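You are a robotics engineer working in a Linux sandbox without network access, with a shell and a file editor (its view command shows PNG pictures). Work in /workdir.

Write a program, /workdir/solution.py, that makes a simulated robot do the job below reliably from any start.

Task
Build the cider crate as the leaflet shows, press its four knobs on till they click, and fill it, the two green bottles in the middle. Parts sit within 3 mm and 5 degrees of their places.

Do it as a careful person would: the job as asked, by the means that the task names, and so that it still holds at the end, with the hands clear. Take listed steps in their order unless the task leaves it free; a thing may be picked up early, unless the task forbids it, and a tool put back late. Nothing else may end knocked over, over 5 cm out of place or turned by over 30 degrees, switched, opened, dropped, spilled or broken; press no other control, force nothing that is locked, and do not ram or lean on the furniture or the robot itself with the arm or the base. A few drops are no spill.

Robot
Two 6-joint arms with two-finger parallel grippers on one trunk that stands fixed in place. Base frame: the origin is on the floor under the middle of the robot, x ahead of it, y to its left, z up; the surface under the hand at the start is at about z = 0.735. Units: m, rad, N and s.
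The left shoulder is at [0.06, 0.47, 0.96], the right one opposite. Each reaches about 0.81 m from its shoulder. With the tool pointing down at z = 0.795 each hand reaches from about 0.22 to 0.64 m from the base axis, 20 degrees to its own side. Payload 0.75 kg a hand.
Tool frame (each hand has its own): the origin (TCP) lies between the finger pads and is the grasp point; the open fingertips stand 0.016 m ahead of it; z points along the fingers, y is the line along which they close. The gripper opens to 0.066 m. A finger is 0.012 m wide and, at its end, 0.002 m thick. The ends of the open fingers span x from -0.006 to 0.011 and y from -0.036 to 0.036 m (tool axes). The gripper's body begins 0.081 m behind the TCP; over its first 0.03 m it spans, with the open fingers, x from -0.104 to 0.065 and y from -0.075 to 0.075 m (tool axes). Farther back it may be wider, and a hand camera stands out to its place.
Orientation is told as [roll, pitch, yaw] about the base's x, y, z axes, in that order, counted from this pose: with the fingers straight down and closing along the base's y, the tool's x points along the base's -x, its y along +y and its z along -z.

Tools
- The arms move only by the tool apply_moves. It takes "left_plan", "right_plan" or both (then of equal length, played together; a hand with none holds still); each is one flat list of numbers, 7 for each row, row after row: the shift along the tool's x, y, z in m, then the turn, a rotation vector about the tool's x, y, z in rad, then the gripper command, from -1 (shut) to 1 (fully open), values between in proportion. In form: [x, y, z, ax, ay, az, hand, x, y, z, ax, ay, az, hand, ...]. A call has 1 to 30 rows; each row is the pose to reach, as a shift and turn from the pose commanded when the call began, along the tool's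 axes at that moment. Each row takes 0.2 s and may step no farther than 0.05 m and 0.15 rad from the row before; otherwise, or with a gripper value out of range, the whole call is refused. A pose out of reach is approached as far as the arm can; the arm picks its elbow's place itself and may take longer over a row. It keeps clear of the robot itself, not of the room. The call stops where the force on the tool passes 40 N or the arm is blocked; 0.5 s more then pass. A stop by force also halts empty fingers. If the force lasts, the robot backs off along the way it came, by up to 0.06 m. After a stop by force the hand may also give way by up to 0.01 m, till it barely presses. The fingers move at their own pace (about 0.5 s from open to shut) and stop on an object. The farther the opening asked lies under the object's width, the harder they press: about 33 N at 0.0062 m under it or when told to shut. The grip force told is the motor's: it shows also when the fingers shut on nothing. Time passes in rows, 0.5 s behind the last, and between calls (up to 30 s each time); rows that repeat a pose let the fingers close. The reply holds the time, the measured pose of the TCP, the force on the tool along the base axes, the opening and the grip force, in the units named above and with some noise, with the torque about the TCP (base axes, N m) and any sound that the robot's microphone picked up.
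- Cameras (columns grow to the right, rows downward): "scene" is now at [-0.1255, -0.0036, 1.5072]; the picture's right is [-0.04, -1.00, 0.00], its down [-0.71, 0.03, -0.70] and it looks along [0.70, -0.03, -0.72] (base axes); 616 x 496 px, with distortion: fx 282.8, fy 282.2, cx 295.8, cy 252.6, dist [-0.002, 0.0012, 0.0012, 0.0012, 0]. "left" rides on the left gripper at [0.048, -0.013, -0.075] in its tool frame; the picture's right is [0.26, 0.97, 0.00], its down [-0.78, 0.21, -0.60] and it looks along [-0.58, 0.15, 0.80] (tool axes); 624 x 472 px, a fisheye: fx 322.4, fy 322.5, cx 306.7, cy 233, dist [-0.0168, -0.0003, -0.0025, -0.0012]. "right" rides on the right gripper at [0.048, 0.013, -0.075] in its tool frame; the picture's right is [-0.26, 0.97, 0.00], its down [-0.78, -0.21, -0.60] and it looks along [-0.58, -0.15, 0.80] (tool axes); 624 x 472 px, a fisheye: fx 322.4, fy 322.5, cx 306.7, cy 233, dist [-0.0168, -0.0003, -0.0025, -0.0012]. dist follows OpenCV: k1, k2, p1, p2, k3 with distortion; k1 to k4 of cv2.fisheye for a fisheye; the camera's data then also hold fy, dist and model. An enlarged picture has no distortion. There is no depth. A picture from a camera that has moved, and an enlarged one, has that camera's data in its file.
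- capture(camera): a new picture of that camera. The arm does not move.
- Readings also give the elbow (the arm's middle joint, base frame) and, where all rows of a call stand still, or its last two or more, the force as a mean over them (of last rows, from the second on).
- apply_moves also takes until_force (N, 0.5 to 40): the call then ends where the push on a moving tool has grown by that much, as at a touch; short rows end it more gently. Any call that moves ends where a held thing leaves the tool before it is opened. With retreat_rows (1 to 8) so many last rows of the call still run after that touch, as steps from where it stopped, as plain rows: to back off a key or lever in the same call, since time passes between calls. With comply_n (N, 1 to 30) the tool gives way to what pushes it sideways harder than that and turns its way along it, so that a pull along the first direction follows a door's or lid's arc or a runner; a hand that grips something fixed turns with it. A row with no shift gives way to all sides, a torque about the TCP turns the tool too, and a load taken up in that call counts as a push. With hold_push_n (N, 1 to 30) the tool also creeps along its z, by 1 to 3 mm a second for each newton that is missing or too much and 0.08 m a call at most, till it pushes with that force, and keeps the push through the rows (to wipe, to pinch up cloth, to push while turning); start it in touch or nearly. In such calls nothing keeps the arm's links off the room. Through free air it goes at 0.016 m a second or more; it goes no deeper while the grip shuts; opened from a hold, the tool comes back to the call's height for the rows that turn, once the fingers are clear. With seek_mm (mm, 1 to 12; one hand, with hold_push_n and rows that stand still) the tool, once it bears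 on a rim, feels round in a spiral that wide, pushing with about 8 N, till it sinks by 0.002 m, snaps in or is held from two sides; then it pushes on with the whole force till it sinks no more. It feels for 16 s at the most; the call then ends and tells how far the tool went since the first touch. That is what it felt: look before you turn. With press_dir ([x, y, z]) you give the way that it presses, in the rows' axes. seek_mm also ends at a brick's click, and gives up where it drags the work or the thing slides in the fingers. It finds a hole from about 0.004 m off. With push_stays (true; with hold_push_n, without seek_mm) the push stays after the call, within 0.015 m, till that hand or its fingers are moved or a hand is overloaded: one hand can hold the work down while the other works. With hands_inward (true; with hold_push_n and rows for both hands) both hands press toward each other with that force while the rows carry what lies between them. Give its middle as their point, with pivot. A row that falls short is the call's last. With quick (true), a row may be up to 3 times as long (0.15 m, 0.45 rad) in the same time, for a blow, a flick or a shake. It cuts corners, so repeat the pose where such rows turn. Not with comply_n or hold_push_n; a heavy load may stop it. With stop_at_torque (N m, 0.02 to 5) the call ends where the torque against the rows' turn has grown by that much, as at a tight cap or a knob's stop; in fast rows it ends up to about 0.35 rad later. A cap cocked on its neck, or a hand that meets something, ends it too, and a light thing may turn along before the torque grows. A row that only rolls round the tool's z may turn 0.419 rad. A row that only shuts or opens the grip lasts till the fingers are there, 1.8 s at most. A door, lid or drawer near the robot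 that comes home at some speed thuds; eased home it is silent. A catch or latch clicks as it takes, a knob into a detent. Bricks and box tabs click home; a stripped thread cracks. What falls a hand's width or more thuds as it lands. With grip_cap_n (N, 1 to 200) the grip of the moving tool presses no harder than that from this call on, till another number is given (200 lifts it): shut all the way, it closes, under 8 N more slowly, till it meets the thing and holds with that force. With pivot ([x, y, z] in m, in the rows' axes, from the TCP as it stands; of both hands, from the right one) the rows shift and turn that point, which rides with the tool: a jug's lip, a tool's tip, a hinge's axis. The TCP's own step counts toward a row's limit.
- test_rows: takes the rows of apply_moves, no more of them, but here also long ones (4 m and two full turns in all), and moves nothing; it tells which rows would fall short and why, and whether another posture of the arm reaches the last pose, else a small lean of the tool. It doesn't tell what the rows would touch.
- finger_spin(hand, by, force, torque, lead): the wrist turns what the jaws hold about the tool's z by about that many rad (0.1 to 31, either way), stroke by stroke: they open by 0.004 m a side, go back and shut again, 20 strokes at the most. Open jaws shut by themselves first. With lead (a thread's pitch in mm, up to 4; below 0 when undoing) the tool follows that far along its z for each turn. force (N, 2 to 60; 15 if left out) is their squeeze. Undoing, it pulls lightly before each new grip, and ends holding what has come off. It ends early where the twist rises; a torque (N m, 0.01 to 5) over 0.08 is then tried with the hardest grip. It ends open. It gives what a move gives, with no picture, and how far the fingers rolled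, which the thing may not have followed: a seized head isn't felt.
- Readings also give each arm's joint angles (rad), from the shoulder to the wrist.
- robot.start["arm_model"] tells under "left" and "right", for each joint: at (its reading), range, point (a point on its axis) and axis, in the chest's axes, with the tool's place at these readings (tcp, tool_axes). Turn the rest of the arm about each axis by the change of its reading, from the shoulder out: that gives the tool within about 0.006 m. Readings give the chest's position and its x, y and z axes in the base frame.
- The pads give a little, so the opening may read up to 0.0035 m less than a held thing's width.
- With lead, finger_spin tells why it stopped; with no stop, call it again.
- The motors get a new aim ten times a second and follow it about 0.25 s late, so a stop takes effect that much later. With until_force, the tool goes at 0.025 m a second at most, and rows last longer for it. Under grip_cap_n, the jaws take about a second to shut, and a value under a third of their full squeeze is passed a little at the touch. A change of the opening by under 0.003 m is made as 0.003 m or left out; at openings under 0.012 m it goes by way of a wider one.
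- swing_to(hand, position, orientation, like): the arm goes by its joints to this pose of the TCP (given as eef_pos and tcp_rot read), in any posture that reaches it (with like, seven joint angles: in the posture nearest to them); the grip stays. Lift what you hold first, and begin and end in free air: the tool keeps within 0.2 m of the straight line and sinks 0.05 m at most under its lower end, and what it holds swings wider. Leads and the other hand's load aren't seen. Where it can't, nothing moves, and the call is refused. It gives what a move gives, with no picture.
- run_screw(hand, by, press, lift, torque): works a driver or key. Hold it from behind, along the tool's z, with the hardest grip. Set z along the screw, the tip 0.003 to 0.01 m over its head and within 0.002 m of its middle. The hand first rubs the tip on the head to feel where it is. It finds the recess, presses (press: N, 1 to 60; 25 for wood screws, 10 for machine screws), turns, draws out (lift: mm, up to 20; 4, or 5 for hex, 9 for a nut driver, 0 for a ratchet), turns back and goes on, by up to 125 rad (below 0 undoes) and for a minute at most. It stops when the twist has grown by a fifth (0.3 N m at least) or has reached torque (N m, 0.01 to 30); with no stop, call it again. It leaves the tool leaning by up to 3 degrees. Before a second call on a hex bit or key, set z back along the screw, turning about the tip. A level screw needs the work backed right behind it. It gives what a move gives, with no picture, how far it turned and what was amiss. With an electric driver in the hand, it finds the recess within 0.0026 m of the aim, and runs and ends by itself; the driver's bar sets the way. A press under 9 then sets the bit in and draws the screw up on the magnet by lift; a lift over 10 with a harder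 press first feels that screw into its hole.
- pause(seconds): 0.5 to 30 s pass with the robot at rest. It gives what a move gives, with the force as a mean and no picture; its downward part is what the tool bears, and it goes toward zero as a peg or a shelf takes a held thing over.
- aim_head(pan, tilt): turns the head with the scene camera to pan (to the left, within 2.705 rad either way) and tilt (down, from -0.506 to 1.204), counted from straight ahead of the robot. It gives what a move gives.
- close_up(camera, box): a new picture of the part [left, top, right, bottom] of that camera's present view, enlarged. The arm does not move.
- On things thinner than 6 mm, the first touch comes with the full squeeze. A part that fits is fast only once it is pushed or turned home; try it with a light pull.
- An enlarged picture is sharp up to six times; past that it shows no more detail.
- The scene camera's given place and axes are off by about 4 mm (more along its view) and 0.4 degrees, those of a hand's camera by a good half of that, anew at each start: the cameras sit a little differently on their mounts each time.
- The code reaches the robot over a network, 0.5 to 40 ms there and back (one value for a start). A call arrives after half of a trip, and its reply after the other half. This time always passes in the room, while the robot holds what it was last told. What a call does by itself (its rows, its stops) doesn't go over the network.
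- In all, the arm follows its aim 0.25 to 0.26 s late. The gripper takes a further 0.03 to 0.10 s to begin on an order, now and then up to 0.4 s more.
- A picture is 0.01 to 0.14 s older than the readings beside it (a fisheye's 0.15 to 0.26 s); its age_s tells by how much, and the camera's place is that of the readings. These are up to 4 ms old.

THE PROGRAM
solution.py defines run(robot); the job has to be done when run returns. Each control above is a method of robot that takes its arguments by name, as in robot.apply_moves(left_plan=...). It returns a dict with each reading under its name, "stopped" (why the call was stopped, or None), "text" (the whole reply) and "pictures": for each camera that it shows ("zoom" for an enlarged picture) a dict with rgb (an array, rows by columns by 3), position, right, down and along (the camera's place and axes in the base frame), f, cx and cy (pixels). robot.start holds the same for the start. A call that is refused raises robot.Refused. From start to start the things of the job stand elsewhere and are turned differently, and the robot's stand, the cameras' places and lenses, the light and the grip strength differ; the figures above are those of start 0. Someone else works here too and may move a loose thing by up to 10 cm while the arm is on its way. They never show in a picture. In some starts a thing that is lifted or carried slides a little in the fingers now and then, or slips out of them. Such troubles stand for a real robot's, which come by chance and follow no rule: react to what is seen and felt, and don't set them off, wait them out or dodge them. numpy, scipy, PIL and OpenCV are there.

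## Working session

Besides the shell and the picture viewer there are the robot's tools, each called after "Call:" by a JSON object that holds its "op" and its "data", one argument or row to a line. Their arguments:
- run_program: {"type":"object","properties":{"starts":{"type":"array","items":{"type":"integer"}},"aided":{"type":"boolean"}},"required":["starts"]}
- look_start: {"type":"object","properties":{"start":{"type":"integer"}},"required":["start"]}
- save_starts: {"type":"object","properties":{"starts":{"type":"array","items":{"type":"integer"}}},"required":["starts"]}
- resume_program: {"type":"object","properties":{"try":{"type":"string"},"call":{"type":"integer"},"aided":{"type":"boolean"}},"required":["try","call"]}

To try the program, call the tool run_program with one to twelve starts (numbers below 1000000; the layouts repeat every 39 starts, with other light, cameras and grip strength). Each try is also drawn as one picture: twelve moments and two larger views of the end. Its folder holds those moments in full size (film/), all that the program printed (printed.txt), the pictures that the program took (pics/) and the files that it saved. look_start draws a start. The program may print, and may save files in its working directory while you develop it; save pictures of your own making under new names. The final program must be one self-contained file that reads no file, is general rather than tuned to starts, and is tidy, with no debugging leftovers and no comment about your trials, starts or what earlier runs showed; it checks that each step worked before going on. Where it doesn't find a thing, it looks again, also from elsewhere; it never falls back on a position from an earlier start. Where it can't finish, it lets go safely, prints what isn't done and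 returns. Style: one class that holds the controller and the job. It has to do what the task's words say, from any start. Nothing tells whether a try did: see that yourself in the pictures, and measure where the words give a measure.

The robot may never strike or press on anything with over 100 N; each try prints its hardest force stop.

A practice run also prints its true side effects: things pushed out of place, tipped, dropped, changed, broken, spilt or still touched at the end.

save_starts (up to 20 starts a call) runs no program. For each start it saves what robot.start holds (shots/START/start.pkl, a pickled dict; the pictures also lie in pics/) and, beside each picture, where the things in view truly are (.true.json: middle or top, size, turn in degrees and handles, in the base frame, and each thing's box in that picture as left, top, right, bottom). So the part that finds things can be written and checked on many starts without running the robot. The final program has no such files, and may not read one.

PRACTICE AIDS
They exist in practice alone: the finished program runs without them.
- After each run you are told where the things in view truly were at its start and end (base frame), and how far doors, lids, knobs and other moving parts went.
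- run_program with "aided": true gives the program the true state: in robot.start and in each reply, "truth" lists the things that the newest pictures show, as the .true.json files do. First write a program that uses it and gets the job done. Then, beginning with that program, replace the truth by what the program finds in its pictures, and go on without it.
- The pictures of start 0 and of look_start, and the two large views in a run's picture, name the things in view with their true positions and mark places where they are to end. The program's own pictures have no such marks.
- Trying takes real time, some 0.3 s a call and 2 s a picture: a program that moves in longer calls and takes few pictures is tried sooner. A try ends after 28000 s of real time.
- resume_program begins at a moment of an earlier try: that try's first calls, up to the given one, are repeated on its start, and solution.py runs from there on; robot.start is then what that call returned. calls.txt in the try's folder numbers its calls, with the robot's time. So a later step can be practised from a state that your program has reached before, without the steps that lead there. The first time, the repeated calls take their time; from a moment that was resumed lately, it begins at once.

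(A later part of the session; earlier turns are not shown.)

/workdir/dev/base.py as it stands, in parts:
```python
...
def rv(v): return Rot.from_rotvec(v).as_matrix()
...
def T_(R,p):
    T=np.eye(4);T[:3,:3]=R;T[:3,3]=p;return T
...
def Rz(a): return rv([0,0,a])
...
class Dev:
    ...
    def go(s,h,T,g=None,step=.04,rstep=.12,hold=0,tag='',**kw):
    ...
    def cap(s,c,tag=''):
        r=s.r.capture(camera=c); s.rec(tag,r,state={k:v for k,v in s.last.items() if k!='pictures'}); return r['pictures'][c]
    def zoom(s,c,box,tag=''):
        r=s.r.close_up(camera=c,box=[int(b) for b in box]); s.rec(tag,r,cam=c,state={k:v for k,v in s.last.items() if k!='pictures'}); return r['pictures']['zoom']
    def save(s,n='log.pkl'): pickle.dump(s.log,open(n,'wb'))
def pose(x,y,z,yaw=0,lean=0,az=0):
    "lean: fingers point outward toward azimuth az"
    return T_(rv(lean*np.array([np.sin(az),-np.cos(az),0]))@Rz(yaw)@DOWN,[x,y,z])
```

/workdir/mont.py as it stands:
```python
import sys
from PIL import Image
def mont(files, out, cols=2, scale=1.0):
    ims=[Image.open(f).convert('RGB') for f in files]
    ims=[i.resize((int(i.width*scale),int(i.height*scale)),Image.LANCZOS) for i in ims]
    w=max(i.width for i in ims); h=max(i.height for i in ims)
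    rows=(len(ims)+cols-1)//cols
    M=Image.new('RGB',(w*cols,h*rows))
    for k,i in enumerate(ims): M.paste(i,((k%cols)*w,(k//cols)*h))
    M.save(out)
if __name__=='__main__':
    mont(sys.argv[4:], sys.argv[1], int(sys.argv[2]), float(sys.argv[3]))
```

```bash
cd /workdir; cat > dev/e2.py <<'EOF'
def run(robot):
    d=Dev(robot); np.set_printoptions(precision=4,suppress=True,linewidth=200)
    t=time.time()
    def box(c,P,w):
        p=d.cap(c) if False else None
    h='left'
    def sproj(P):
        p=robot.start['pictures']['scene']; v=np.array(P)-p['position']
        return np.array([p['cx']+p['f']*(v@p['right'])/(v@p['along']),p['cy']+p['f']*(v@p['down'])/(v@p['along'])])
    def szoom(P,w,tag):
        u,v=sproj(P); return d.zoom('scene',[u-w/2,v-w*.4,u+w/2,v+w*.4],tag)
    # gripper side views
    d.go(h,pose(.3,.1,1.05,yaw=np.pi/2)); szoom([.3,.1,1.13],170,'grip side')
    d.go(h,pose(.3,.1,1.05,yaw=-np.pi/2),g=-1,hold=3); szoom([.3,.1,1.13],170,'grip side2')
    d.cap(h,'closed')
    d.go(h,pose(.3,.1,1.05,yaw=0),g=-.33,hold=3); szoom([.3,.1,1.13],170,'grip front')
    d.cap(h,'22mm')
    # right camera looks at the left gripper
    d.go('right',pose(.3,-.17,1.08,yaw=np.pi/2,lean=.9,az=np.pi/2)); d.cap('right','look at left'); d.zoom('right',[130,30,500,330],'look at left')
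    d.go('right',pose(.3,-.4,1.05))
    for k,(x,y,z,yaw) in enumerate([(.42,.1,.95,0),(.42,.1,.9,-.6),(.42,.15,.9,-1.57),(.38,.05,.88,0),(.35,.2,.9,-.8),(.3,.1,1.0,-.4),(.45,.25,.9,-1.57),(.45,.25,.9,-2.2),(.35,.3,.86,0)]):
        d.go(h,pose(x,y,z,yaw=yaw),g=1,hold=2); d.cap(h,f'view{k}')
        if k in (2,3,8): d.zoom(h,[200,100,440,290],f'view{k}')
    d.go(h,pose(.3,.4,1.05))
    h='right'
    for k,(x,y,z,yaw) in enumerate([(.28,-.33,.95,1.2),(.25,-.35,.86,1.2),(.25,-.2,.95,0),(.3,-.05,.95,0),(.35,-.1,1.0,.8)]):
        d.go(h,pose(x,y,z,yaw=yaw),g=1,hold=2); d.cap(h,f'rview{k}')
        if k in (1,2): d.zoom(h,[150,50,470,300],f'rview{k}')
    d.go(h,pose(.3,-.5,1.05))
    szoom([.517,.026,.77],100,'crate'); szoom([.34,-.2,.77],100,'rack');szoom([.3,.0,.75],100,'slats');szoom([.54,-.29,.82],110,'bottles')
    print(time.time()-t)
    d.save()
    print([(i+1,l['tag']) for i,l in enumerate(d.log) if l.get('pictures')])
EOF
cat dev/base.py dev/e2.py > solution.py
```

```text
(no output)
```

Call:
{"op": "run_program", "data": {
  "starts": [0]
}}

```text
start 0: the program ran to its end; ended at 62 s after 51 calls; force stops 0; side effects: none; picture: runs/005_start0/film.png
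truly, at the start (base frame, m): crate floor middle [0.517, 0.026, 0.785], turned -96.0 degrees; short slat middle [0.532, 0.208, 0.744], turned 0.0 degrees; long slat middle [0.273, 0.27, 0.744], turned -93.0 degrees; short slat middle [0.516, 0.261, 0.744], turned 1.0 degrees; long slat middle [0.351, 0.31, 0.744], turned 105.0 degrees; short slat middle [0.52, 0.312, 0.744], turned 0.0 degrees; long slat middle [0.277, -0.005, 0.744], turned -88.0 degrees; short slat middle [0.598, 0.43, 0.744], turned -78.0 degrees; long slat middle [0.374, 0.042, 0.744], turned -86.0 degrees; cross divider middle [0.34, -0.18, 0.773], turned 0.0 degrees; cross divider middle [0.34, -0.23, 0.773], turned 0.0 degrees; stubby cider bottle middle [0.464, -0.202, 0.82], turned -102.0 degrees; stubby apple juice bottle middle [0.511, -0.296, 0.82], turned -77.0 degrees; stubby cider bottle middle [0.471, -0.39, 0.82], turned 147.0 degrees; stubby cider bottle middle [0.58, -0.191, 0.82], turned -66.0 degrees; stubby apple juice bottle middle [0.608, -0.301, 0.82], turned 98.0 degrees
truly, at the end (base frame, m): crate floor middle [0.517, 0.026, 0.785], turned -96.0 degrees; short slat middle [0.532, 0.208, 0.744], turned 0.0 degrees; long slat middle [0.273, 0.27, 0.744], turned -93.0 degrees; short slat middle [0.516, 0.261, 0.744], turned 1.0 degrees; long slat middle [0.351, 0.31, 0.744], turned 105.0 degrees; short slat middle [0.52, 0.312, 0.744], turned 0.0 degrees; long slat middle [0.277, -0.005, 0.744], turned -88.0 degrees; short slat middle [0.598, 0.43, 0.744], turned -78.0 degrees; long slat middle [0.374, 0.042, 0.744], turned -86.0 degrees; cross divider middle [0.34, -0.18, 0.773], turned 0.0 degrees; cross divider middle [0.34, -0.23, 0.773], turned 0.0 degrees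; stubby cider bottle middle [0.464, -0.202, 0.82], turned -102.0 degrees; stubby apple juice bottle middle [0.511, -0.296, 0.82], turned -77.0 degrees; stubby cider bottle middle [0.471, -0.39, 0.82], turned 147.0 degrees; stubby cider bottle middle [0.58, -0.191, 0.82], turned -66.0 degrees; stubby apple juice bottle middle [0.608, -0.301, 0.82], turned 98.0 degrees
57.159130334854126
[(2, 'grip side'), (4, 'grip side2'), (5, 'closed'), (7, 'grip front'), (8, '22mm'), (10, 'look at left'), (11, 'look at left'), (14, 'view0'), (16, 'view1'), (18, 'view2'), (19, 'view2'), (21, 'view3'), (22, 'view3'), (24, 'view4'), (26, 'view5'), (28, 'view6'), (30, 'view7'), (32, 'view8'), (33, 'view8'), (36, 'rview0'), (38, 'rview1'), (39, 'rview1'), (41, 'rview2'), (42, 'rview2'), (44, 'rview3'), (46, 'rview4'), (48, 'crate'), (49, 'rack'), (50, 'slats'), (51, 'bottles')]
```

```bash
cd /workdir; P=runs/005_start0/pics; ls $P | grep png | tr '\n' ' '; python3 mont.py v/a.png 3 1.0 $P/002_zoom.png $P/004_zoom.png $P/007_zoom.png $P/005_left.png $P/008_left.png $P/010_right.png
```

```text
000_left.png 000_right.png 000_scene.png 002_zoom.png 005_zoom.png 006_left.png 008_zoom.png 009_left.png 012_right.png 013_zoom.png 017_left.png 019_left.png 021_left.png 022_zoom.png 025_left.png 026_zoom.png 028_left.png 030_left.png 033_left.png 035_left.png 038_left.png 039_zoom.png 042_right.png 045_right.png 046_zoom.png 048_right.png 049_zoom.png 051_right.png 054_right.png 056_zoom.png 057_zoom.png 058_zoom.png 059_zoom.png Traceback (most recent call last):
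  File "/workdir/mont.py", line 12, in <module>
    mont(sys.argv[4:], sys.argv[1], int(sys.argv[2]), float(sys.argv[3]))
    ~~~~^^^^^^^^^^^^^^^^^^^^^^^^^^^^^^^^^^^^^^^^^^^^^^^^^^^^^^^^^^^^^^^^^
  File "/workdir/mont.py", line 4, in mont
    ims=[Image.open(f).convert('RGB') for f in files]
         ~~~~~~~~~~^^^
    fp = builtins.open(filename, "rb")
FileNotFoundError: [Errno 2] No such file or directory: 'runs/005_start0/pics/004_zoom.png'
```

View /workdir/v/a.png

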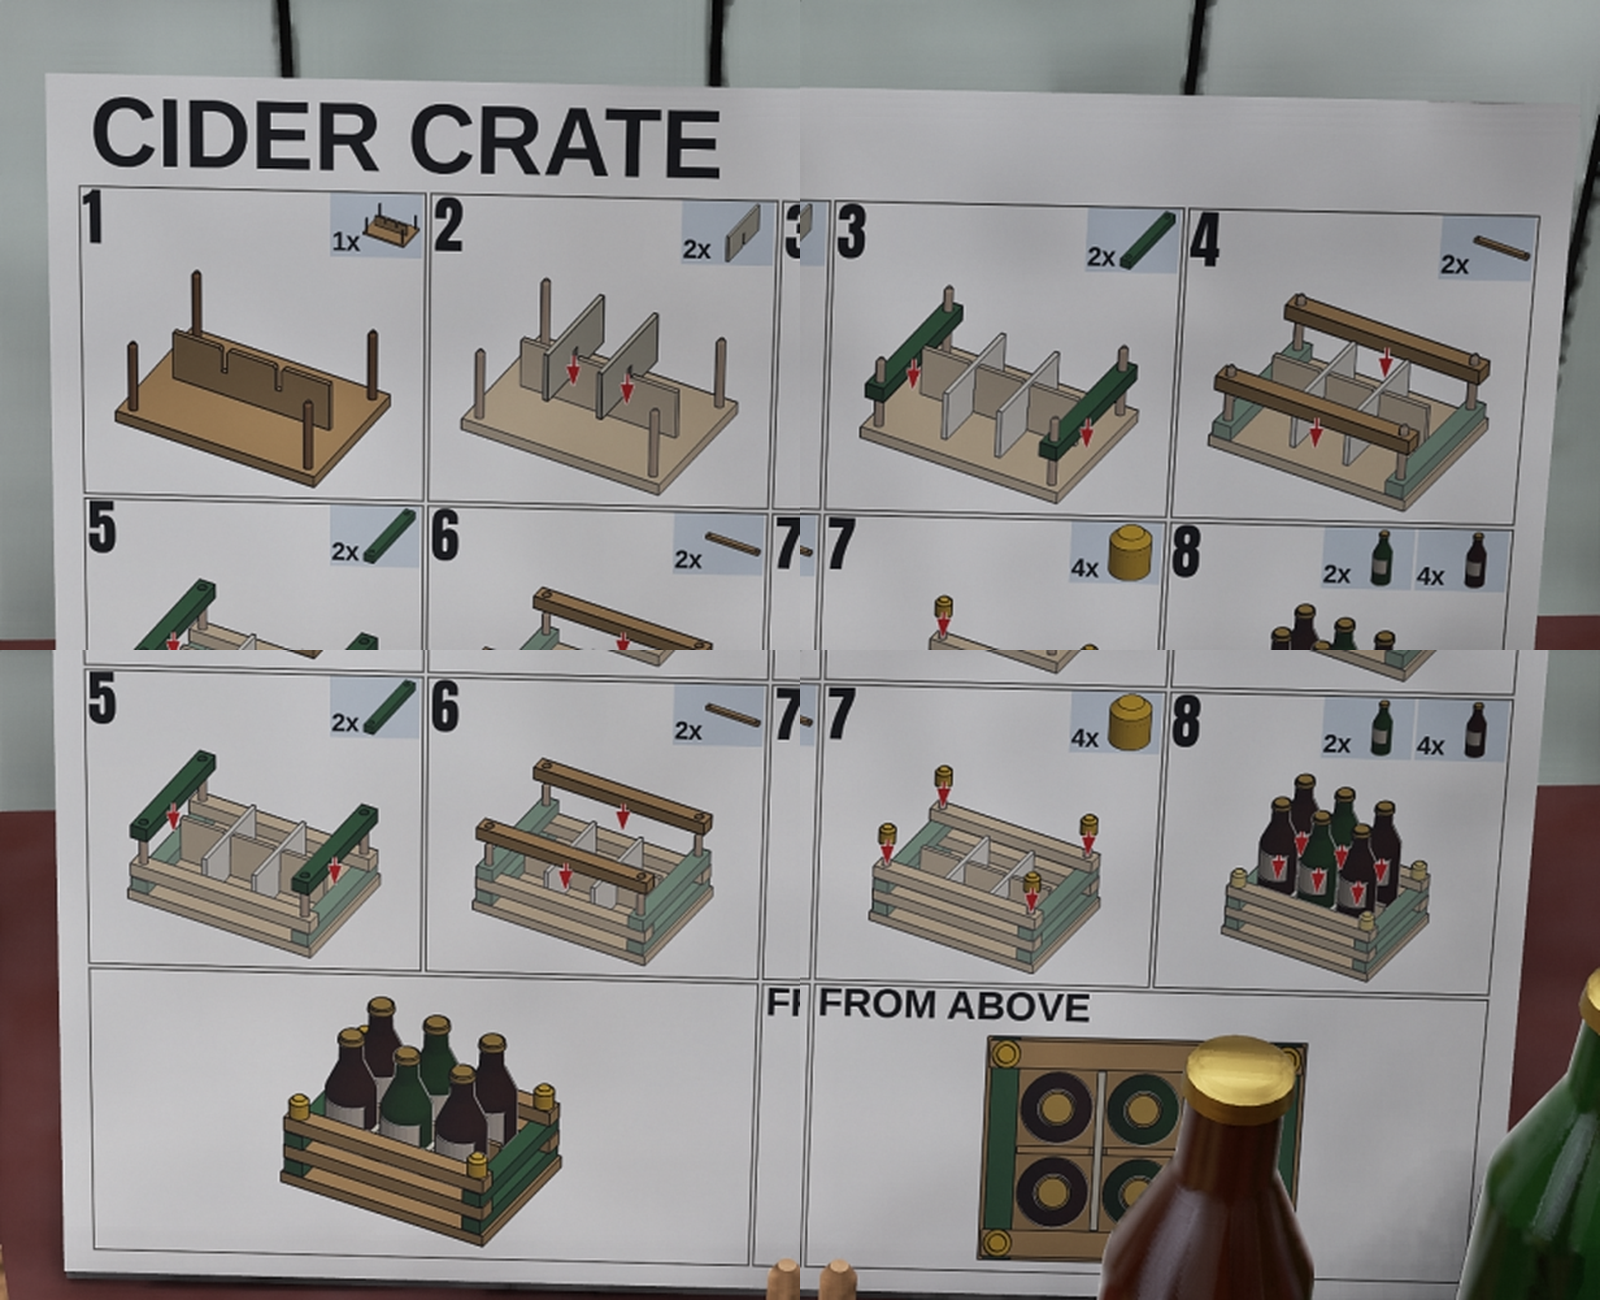

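```bash
cd /workdir; P=runs/005_start0/pics; python3 mont.py v/a.png 3 1.0 $P/002_zoom.png $P/005_zoom.png $P/008_zoom.png $P/006_left.png $P/009_left.png $P/012_right.png && python3 mont.py v/b.png 3 1.0 $P/017_left.png $P/021_left.png $P/022_zoom.png $P/025_left.png $P/038_left.png $P/039_zoom.png $P/042_right.png $P/045_right.png $P/048_right.png
```

```text
(no output)
```

View /workdir/v/a.png

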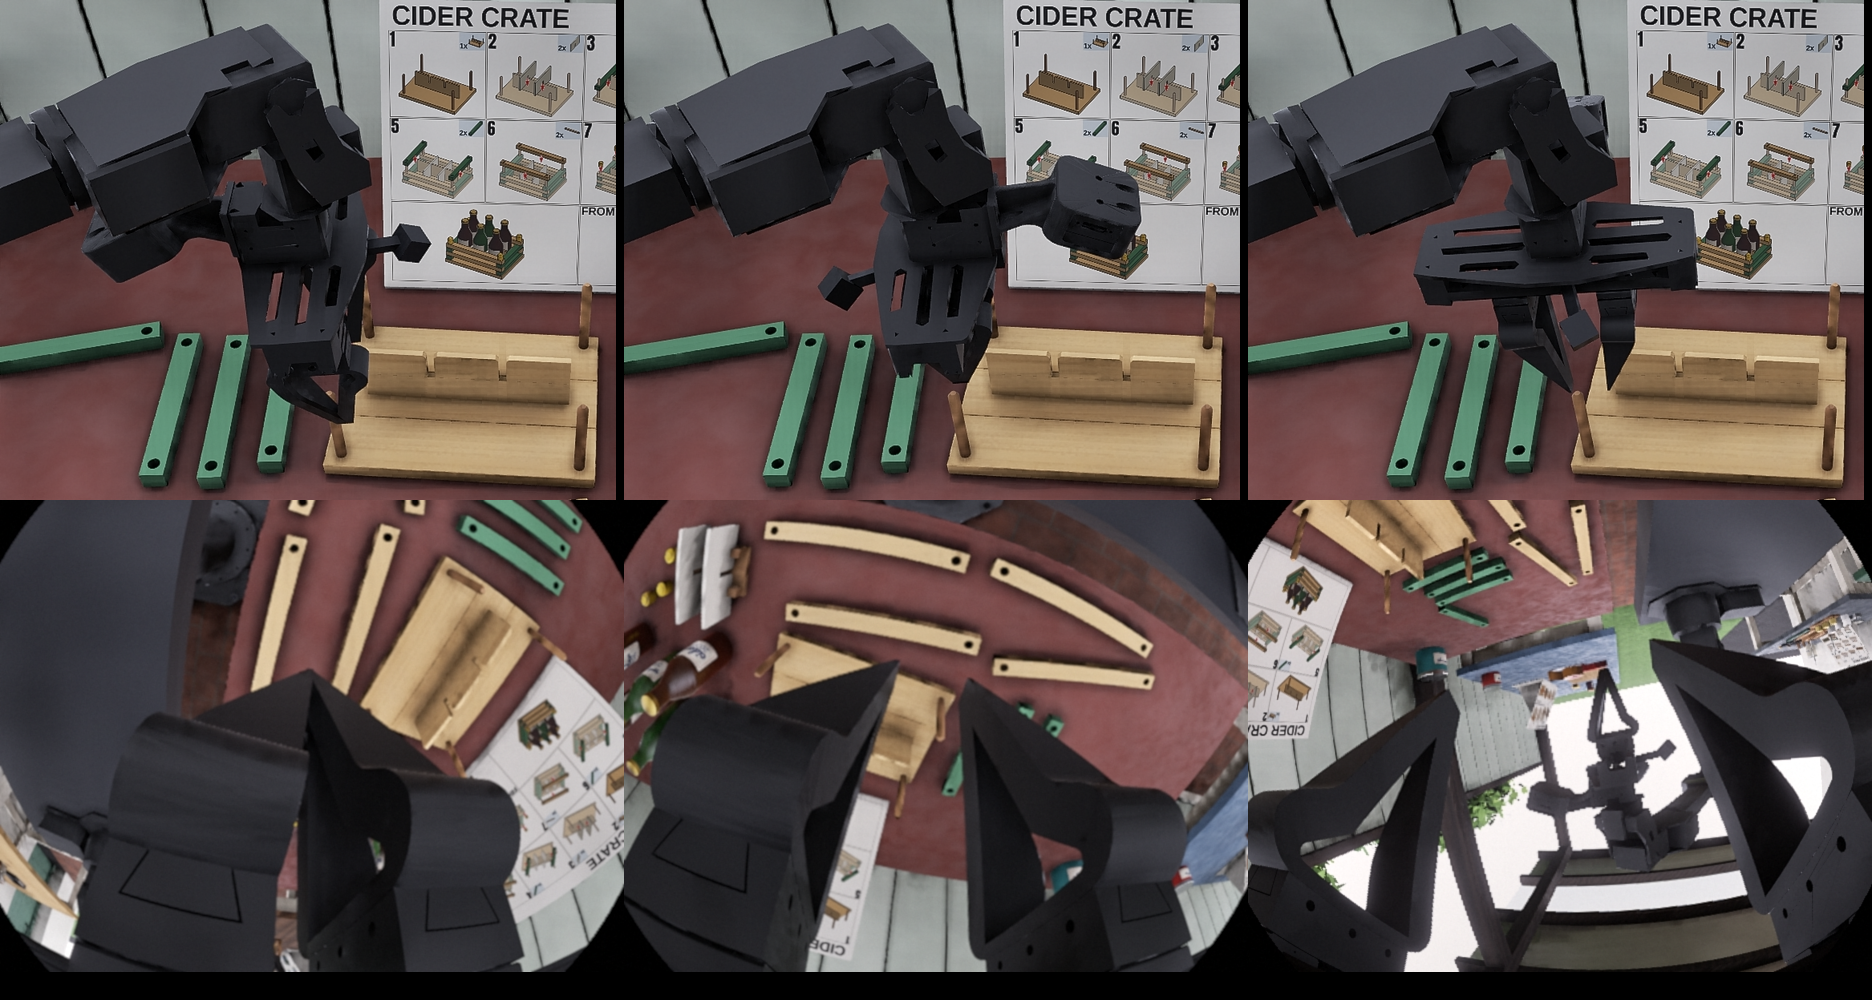

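View /workdir/v/b.png

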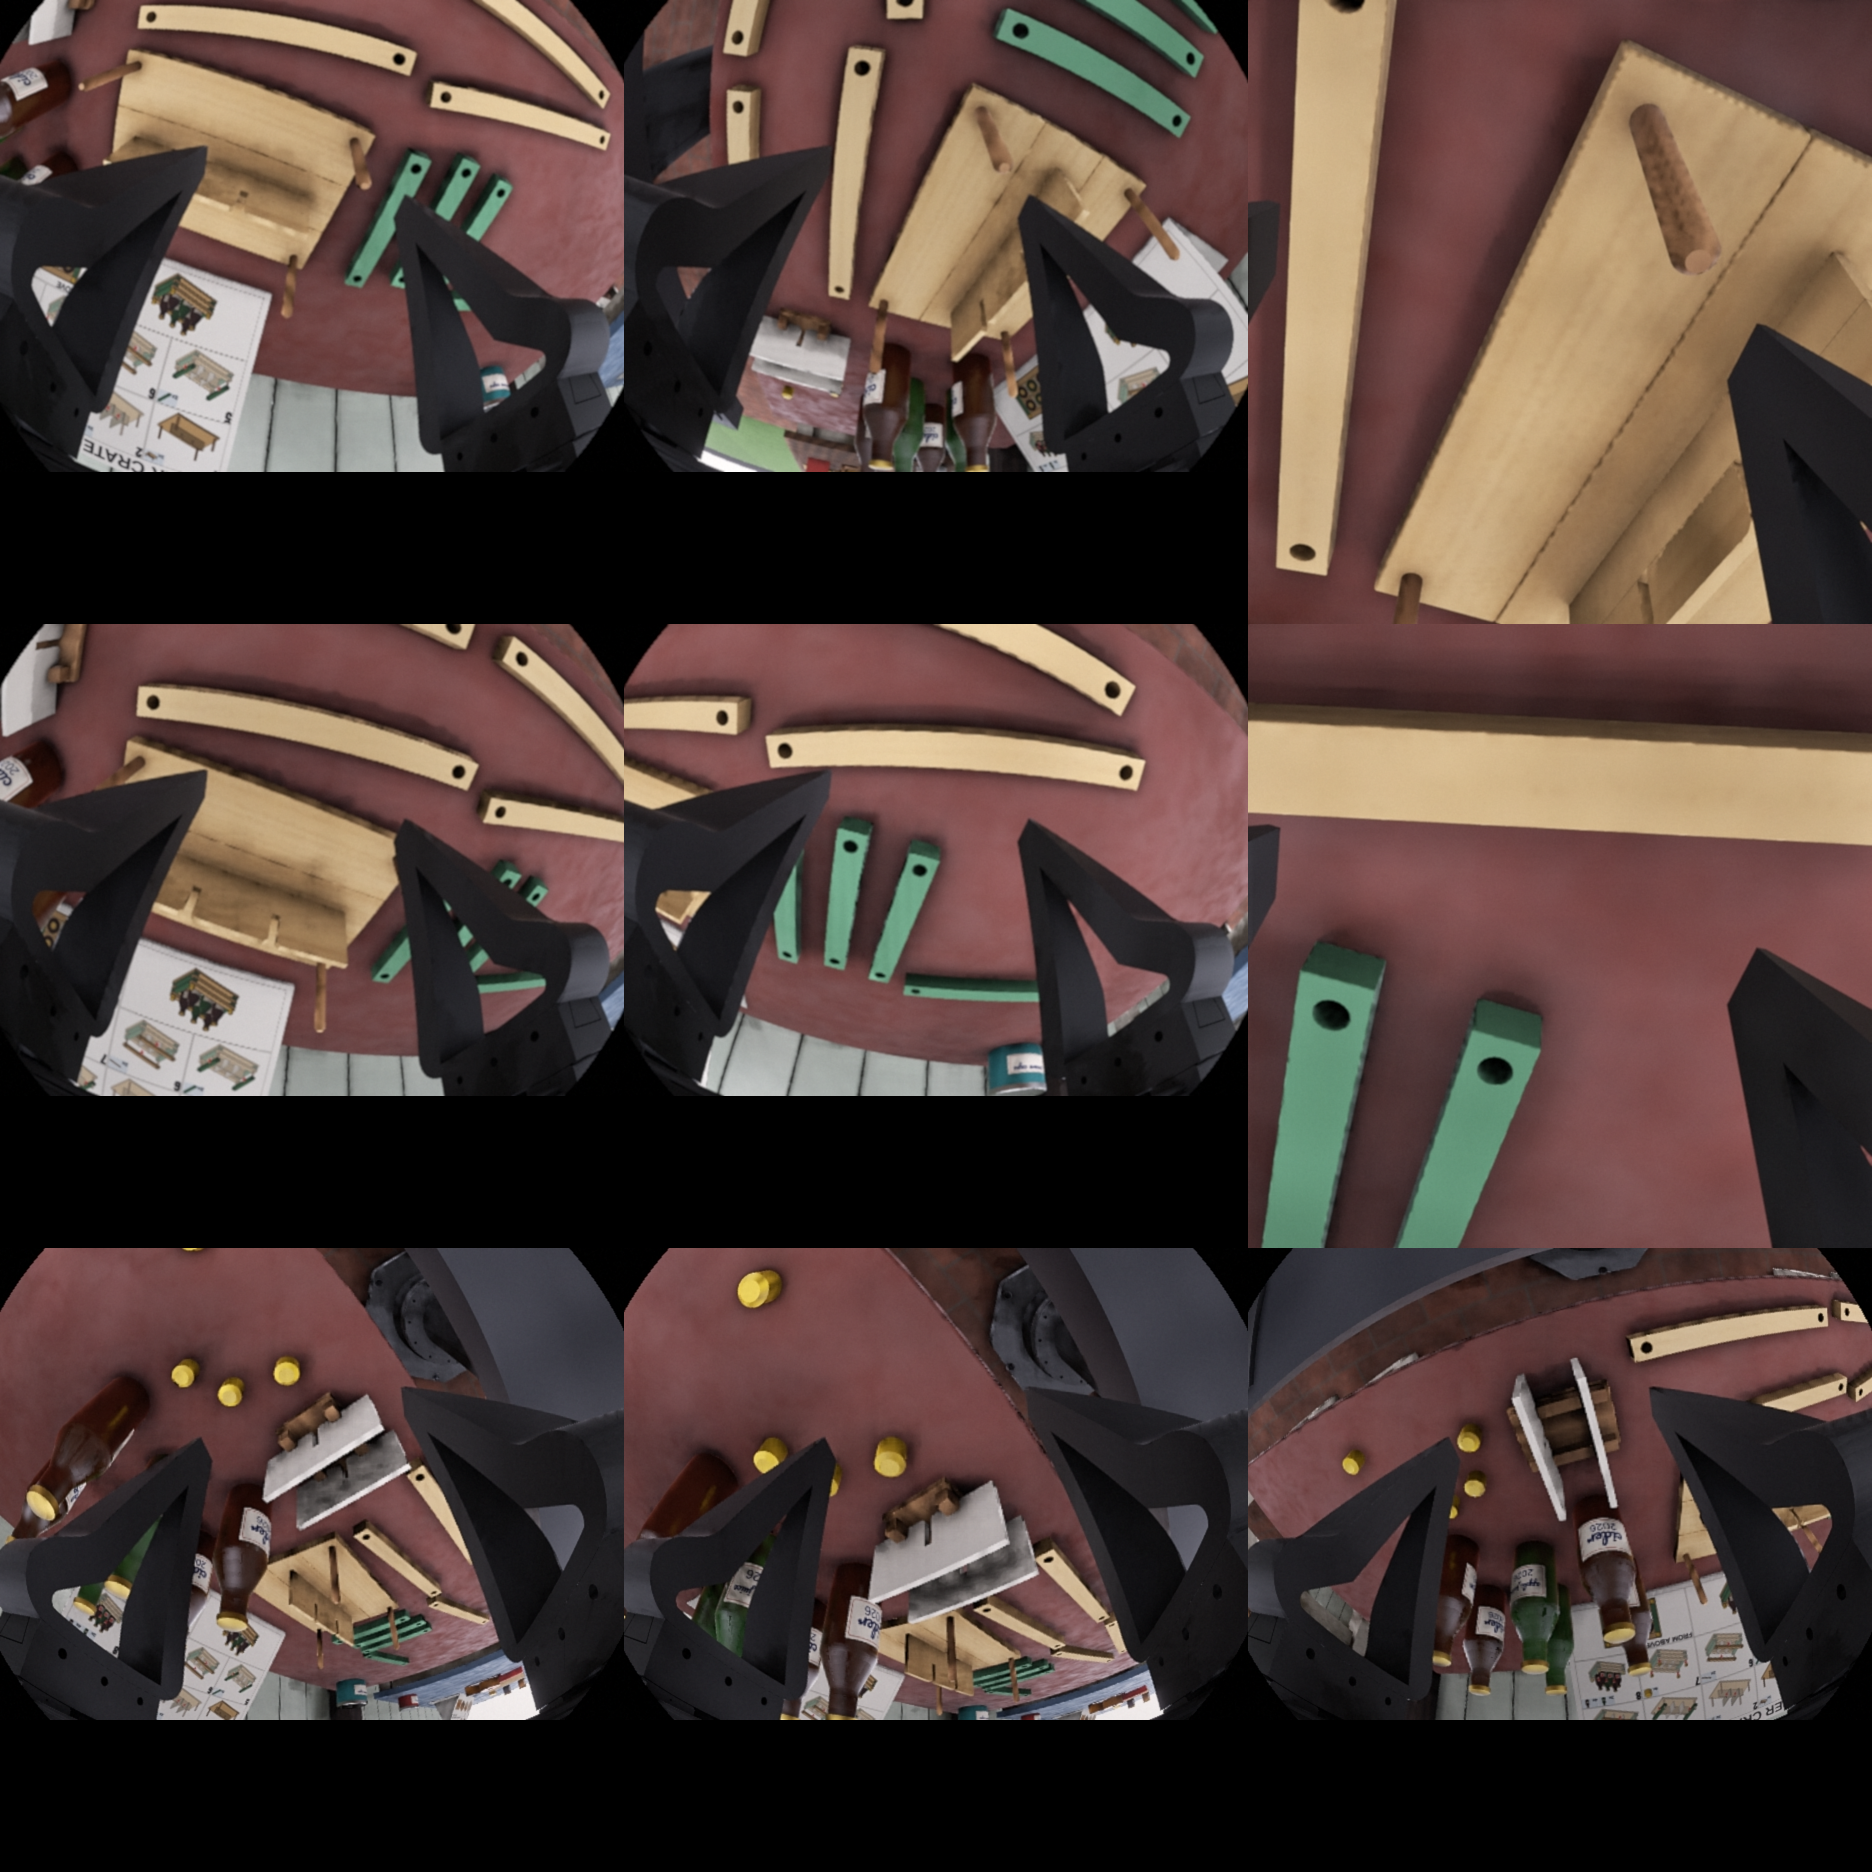

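```bash
cd /workdir
python3 - <<'EOF'
import pickle, numpy as np
from PIL import Image
L=pickle.load(open('runs/005_start0/log.pkl','rb'))
for i,l in enumerate(L):
    for k,p in (l.get('pictures') or {}).items():
        if k=='zoom': print(i,l['tag'],p['rgb'].shape,p['f'],p['cx'],p['cy'],p['along'], l['text'][:60] if i>45 else '')
a=Image.open('runs/005_start0/pics/056_zoom.png'); a.resize((a.width*2,a.height*2),Image.BICUBIC).save('v/a.png')
EOF
```

```text
1 grip side (500, 616, 3) 1022.1 532.2 321.8 [ 0.698  -0.0306 -0.7155] 
3 grip side2 (500, 616, 3) 1022.1 532.2 321.8 [ 0.698  -0.0306 -0.7155] 
6 grip front (500, 616, 3) 1022.1 532.2 321.8 [ 0.698  -0.0306 -0.7155] 
10 look at left (624, 624, 3) 395.0 292.6 414.6 [ 0.1572  0.9865 -0.0459] 
18 view2 (624, 624, 3) 743.7 273.3 415.8 [ 0.1416 -0.5666 -0.8117] 
21 view3 (624, 624, 3) 743.7 273.3 415.8 [ 0.5762  0.154  -0.8027] 
32 view8 (624, 624, 3) 743.7 273.3 415.8 [ 0.5699  0.1514 -0.8076] 
38 rview1 (624, 624, 3) 496.7 303.8 433.2 [ 0.3617  0.4847 -0.7963] 
41 rview2 (624, 624, 3) 496.7 303.8 433.2 [ 0.5819 -0.1539 -0.7987] 
47 crate (500, 616, 3) 1741.2 411.6 149.0 [ 0.698  -0.0306 -0.7155] 6.16 times; it has an f, cx and cy of its own
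48 rack (500, 616, 3) 1744.1 -44.5 -104.0 [ 0.698  -0.0306 -0.7155] 6.17 times; it has an f, cx and cy of its own
49 slats (500, 616, 3) 1742.6 356.3 -215.0 [ 0.698  -0.0306 -0.7155] 6.16 times; it has an f, cx and cy of its own
50 bottles (500, 616, 3) 1584.9 -113.0 259.3 [ 0.698  -0.0306 -0.7155] 5.60 times; it has an f, cx and cy of its own
```

View /workdir/v/a.png

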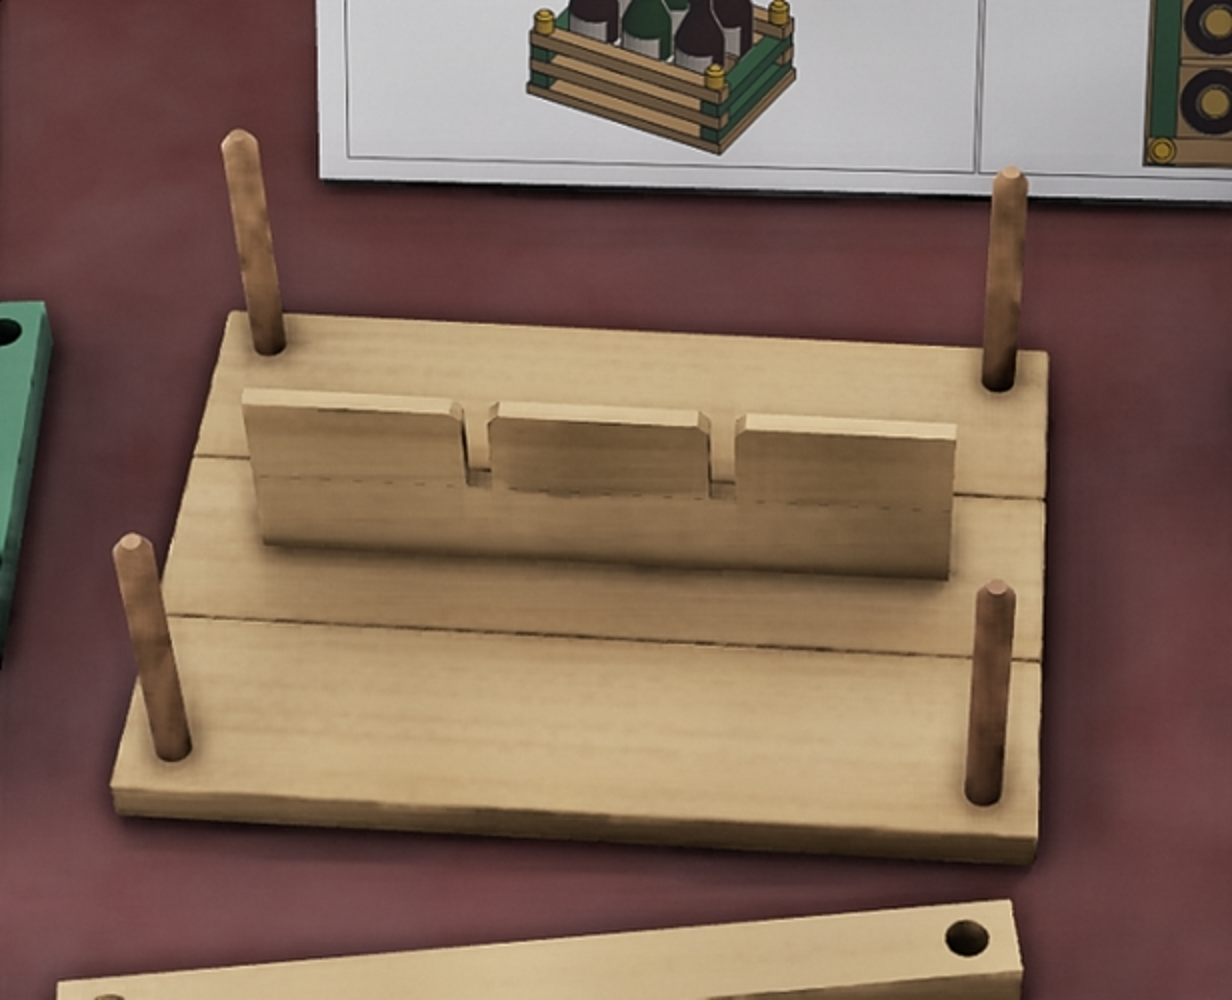

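```bash
cd /workdir; python3 - <<'EOF'
import pickle, numpy as np, cv2
from scipy.optimize import least_squares
import sys; sys.path.insert(0,'dev')
from base import *
from PIL import Image
L=pickle.load(open('runs/005_start0/log.pkl','rb'))
p=L[47]['pictures']['zoom']; C=np.array([p['right'],p['down'],p['along']]).T
def proj(P): v=(P-p['position'])@C; return np.array([p['cx']+p['f']*v[0]/v[2],p['cy']+p['f']*v[1]/v[2]])
def obs(x):
    T=T_(Rz(np.radians(-96))@rv(x[:3]),np.array([.517,.026,.735])+x[3:6])
    t,px,py,bl,bh,bt,s0,s1,sd,c0,c1,cz=x[6:]
    pts=[((-.125,-.09,t),(110,786)),((.125,-.09,t),(1037,838)),((.125,.09,t),(1048,351)),((-.125,.09,t),(229,311)),((-.125,-.09,0),(115,815)),((.125,-.09,0),(1034,865)),
    ((-px,-py,.1),(132,540)),((px,-py,.1),(996,586)),((-px,py,.1),(237,135)),((px,py,.1),(1010,172)),
    ((-px,-py-.005,t),(174,762)),((px,-py-.005,t),(983,806)),((-px,py-.005,t),(269,356)),((px,py-.005,t),(998,392)),
    ((-bl,-bt,bh),(243,403)),((bl,-bt,bh),(955,438)),((-bl,bt,bh),(244,389)),((bl,bt,bh),(956,424)),((-bl,-bt,t),(264,544)),((bl,-bt,t),(948,579)),
    ((-s1,-bt,sd),(468,484)),((-s0,-bt,sd),(493,485)),((s0,-bt,sd),(710,498)),((s1,-bt,sd),(735,499)),((c0,-bt,bh),(695,424)),((c1,-bt,bh),(746,427)),((s0,-bt,cz),(707,433)),((s1,-bt,cz),(736,435))]
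    return np.concatenate([proj(T[:3,:3]@np.array(P)+T[:3,3])-((np.array(u)+.5)/2-.5) for P,u in pts])
r=least_squares(obs,np.r_[np.zeros(6),.012,.112,.078,.1,.07,.003,.03,.038,.04,.028,.04,.066])
print(r.x[:6].round(4),dict(zip('t,px,py,bl,bh,bt,s0,s1,sd,c0,c1,cz'.split(','),(r.x[6:]*1e3).round(1).tolist())),np.abs(r.fun).max())
a=Image.open('runs/005_start0/pics/046_zoom.png'); b=Image.open('runs/005_start0/pics/057_zoom.png');c=Image.open('runs/005_start0/pics/059_zoom.png')
M=Image.new('RGB',(624+616*2,624)); M.paste(a,(0,0));M.paste(b,(624,0));M.paste(c,(624+616,0)); M.save('v/a.png')
EOF
```

```text
[-0.0024  0.0074 -0.      0.0039  0.0045 -0.0061] {'t': 13.2, 'px': 110.0, 'py': 76.0, 'bl': 98.1, 'bh': 73.4, 'bt': 2.4, 's0': 30.4, 's1': 37.7, 'sd': 43.6, 'c0': 26.9, 'c1': 40.8, 'cz': 70.1} 1.2797215064474585
```

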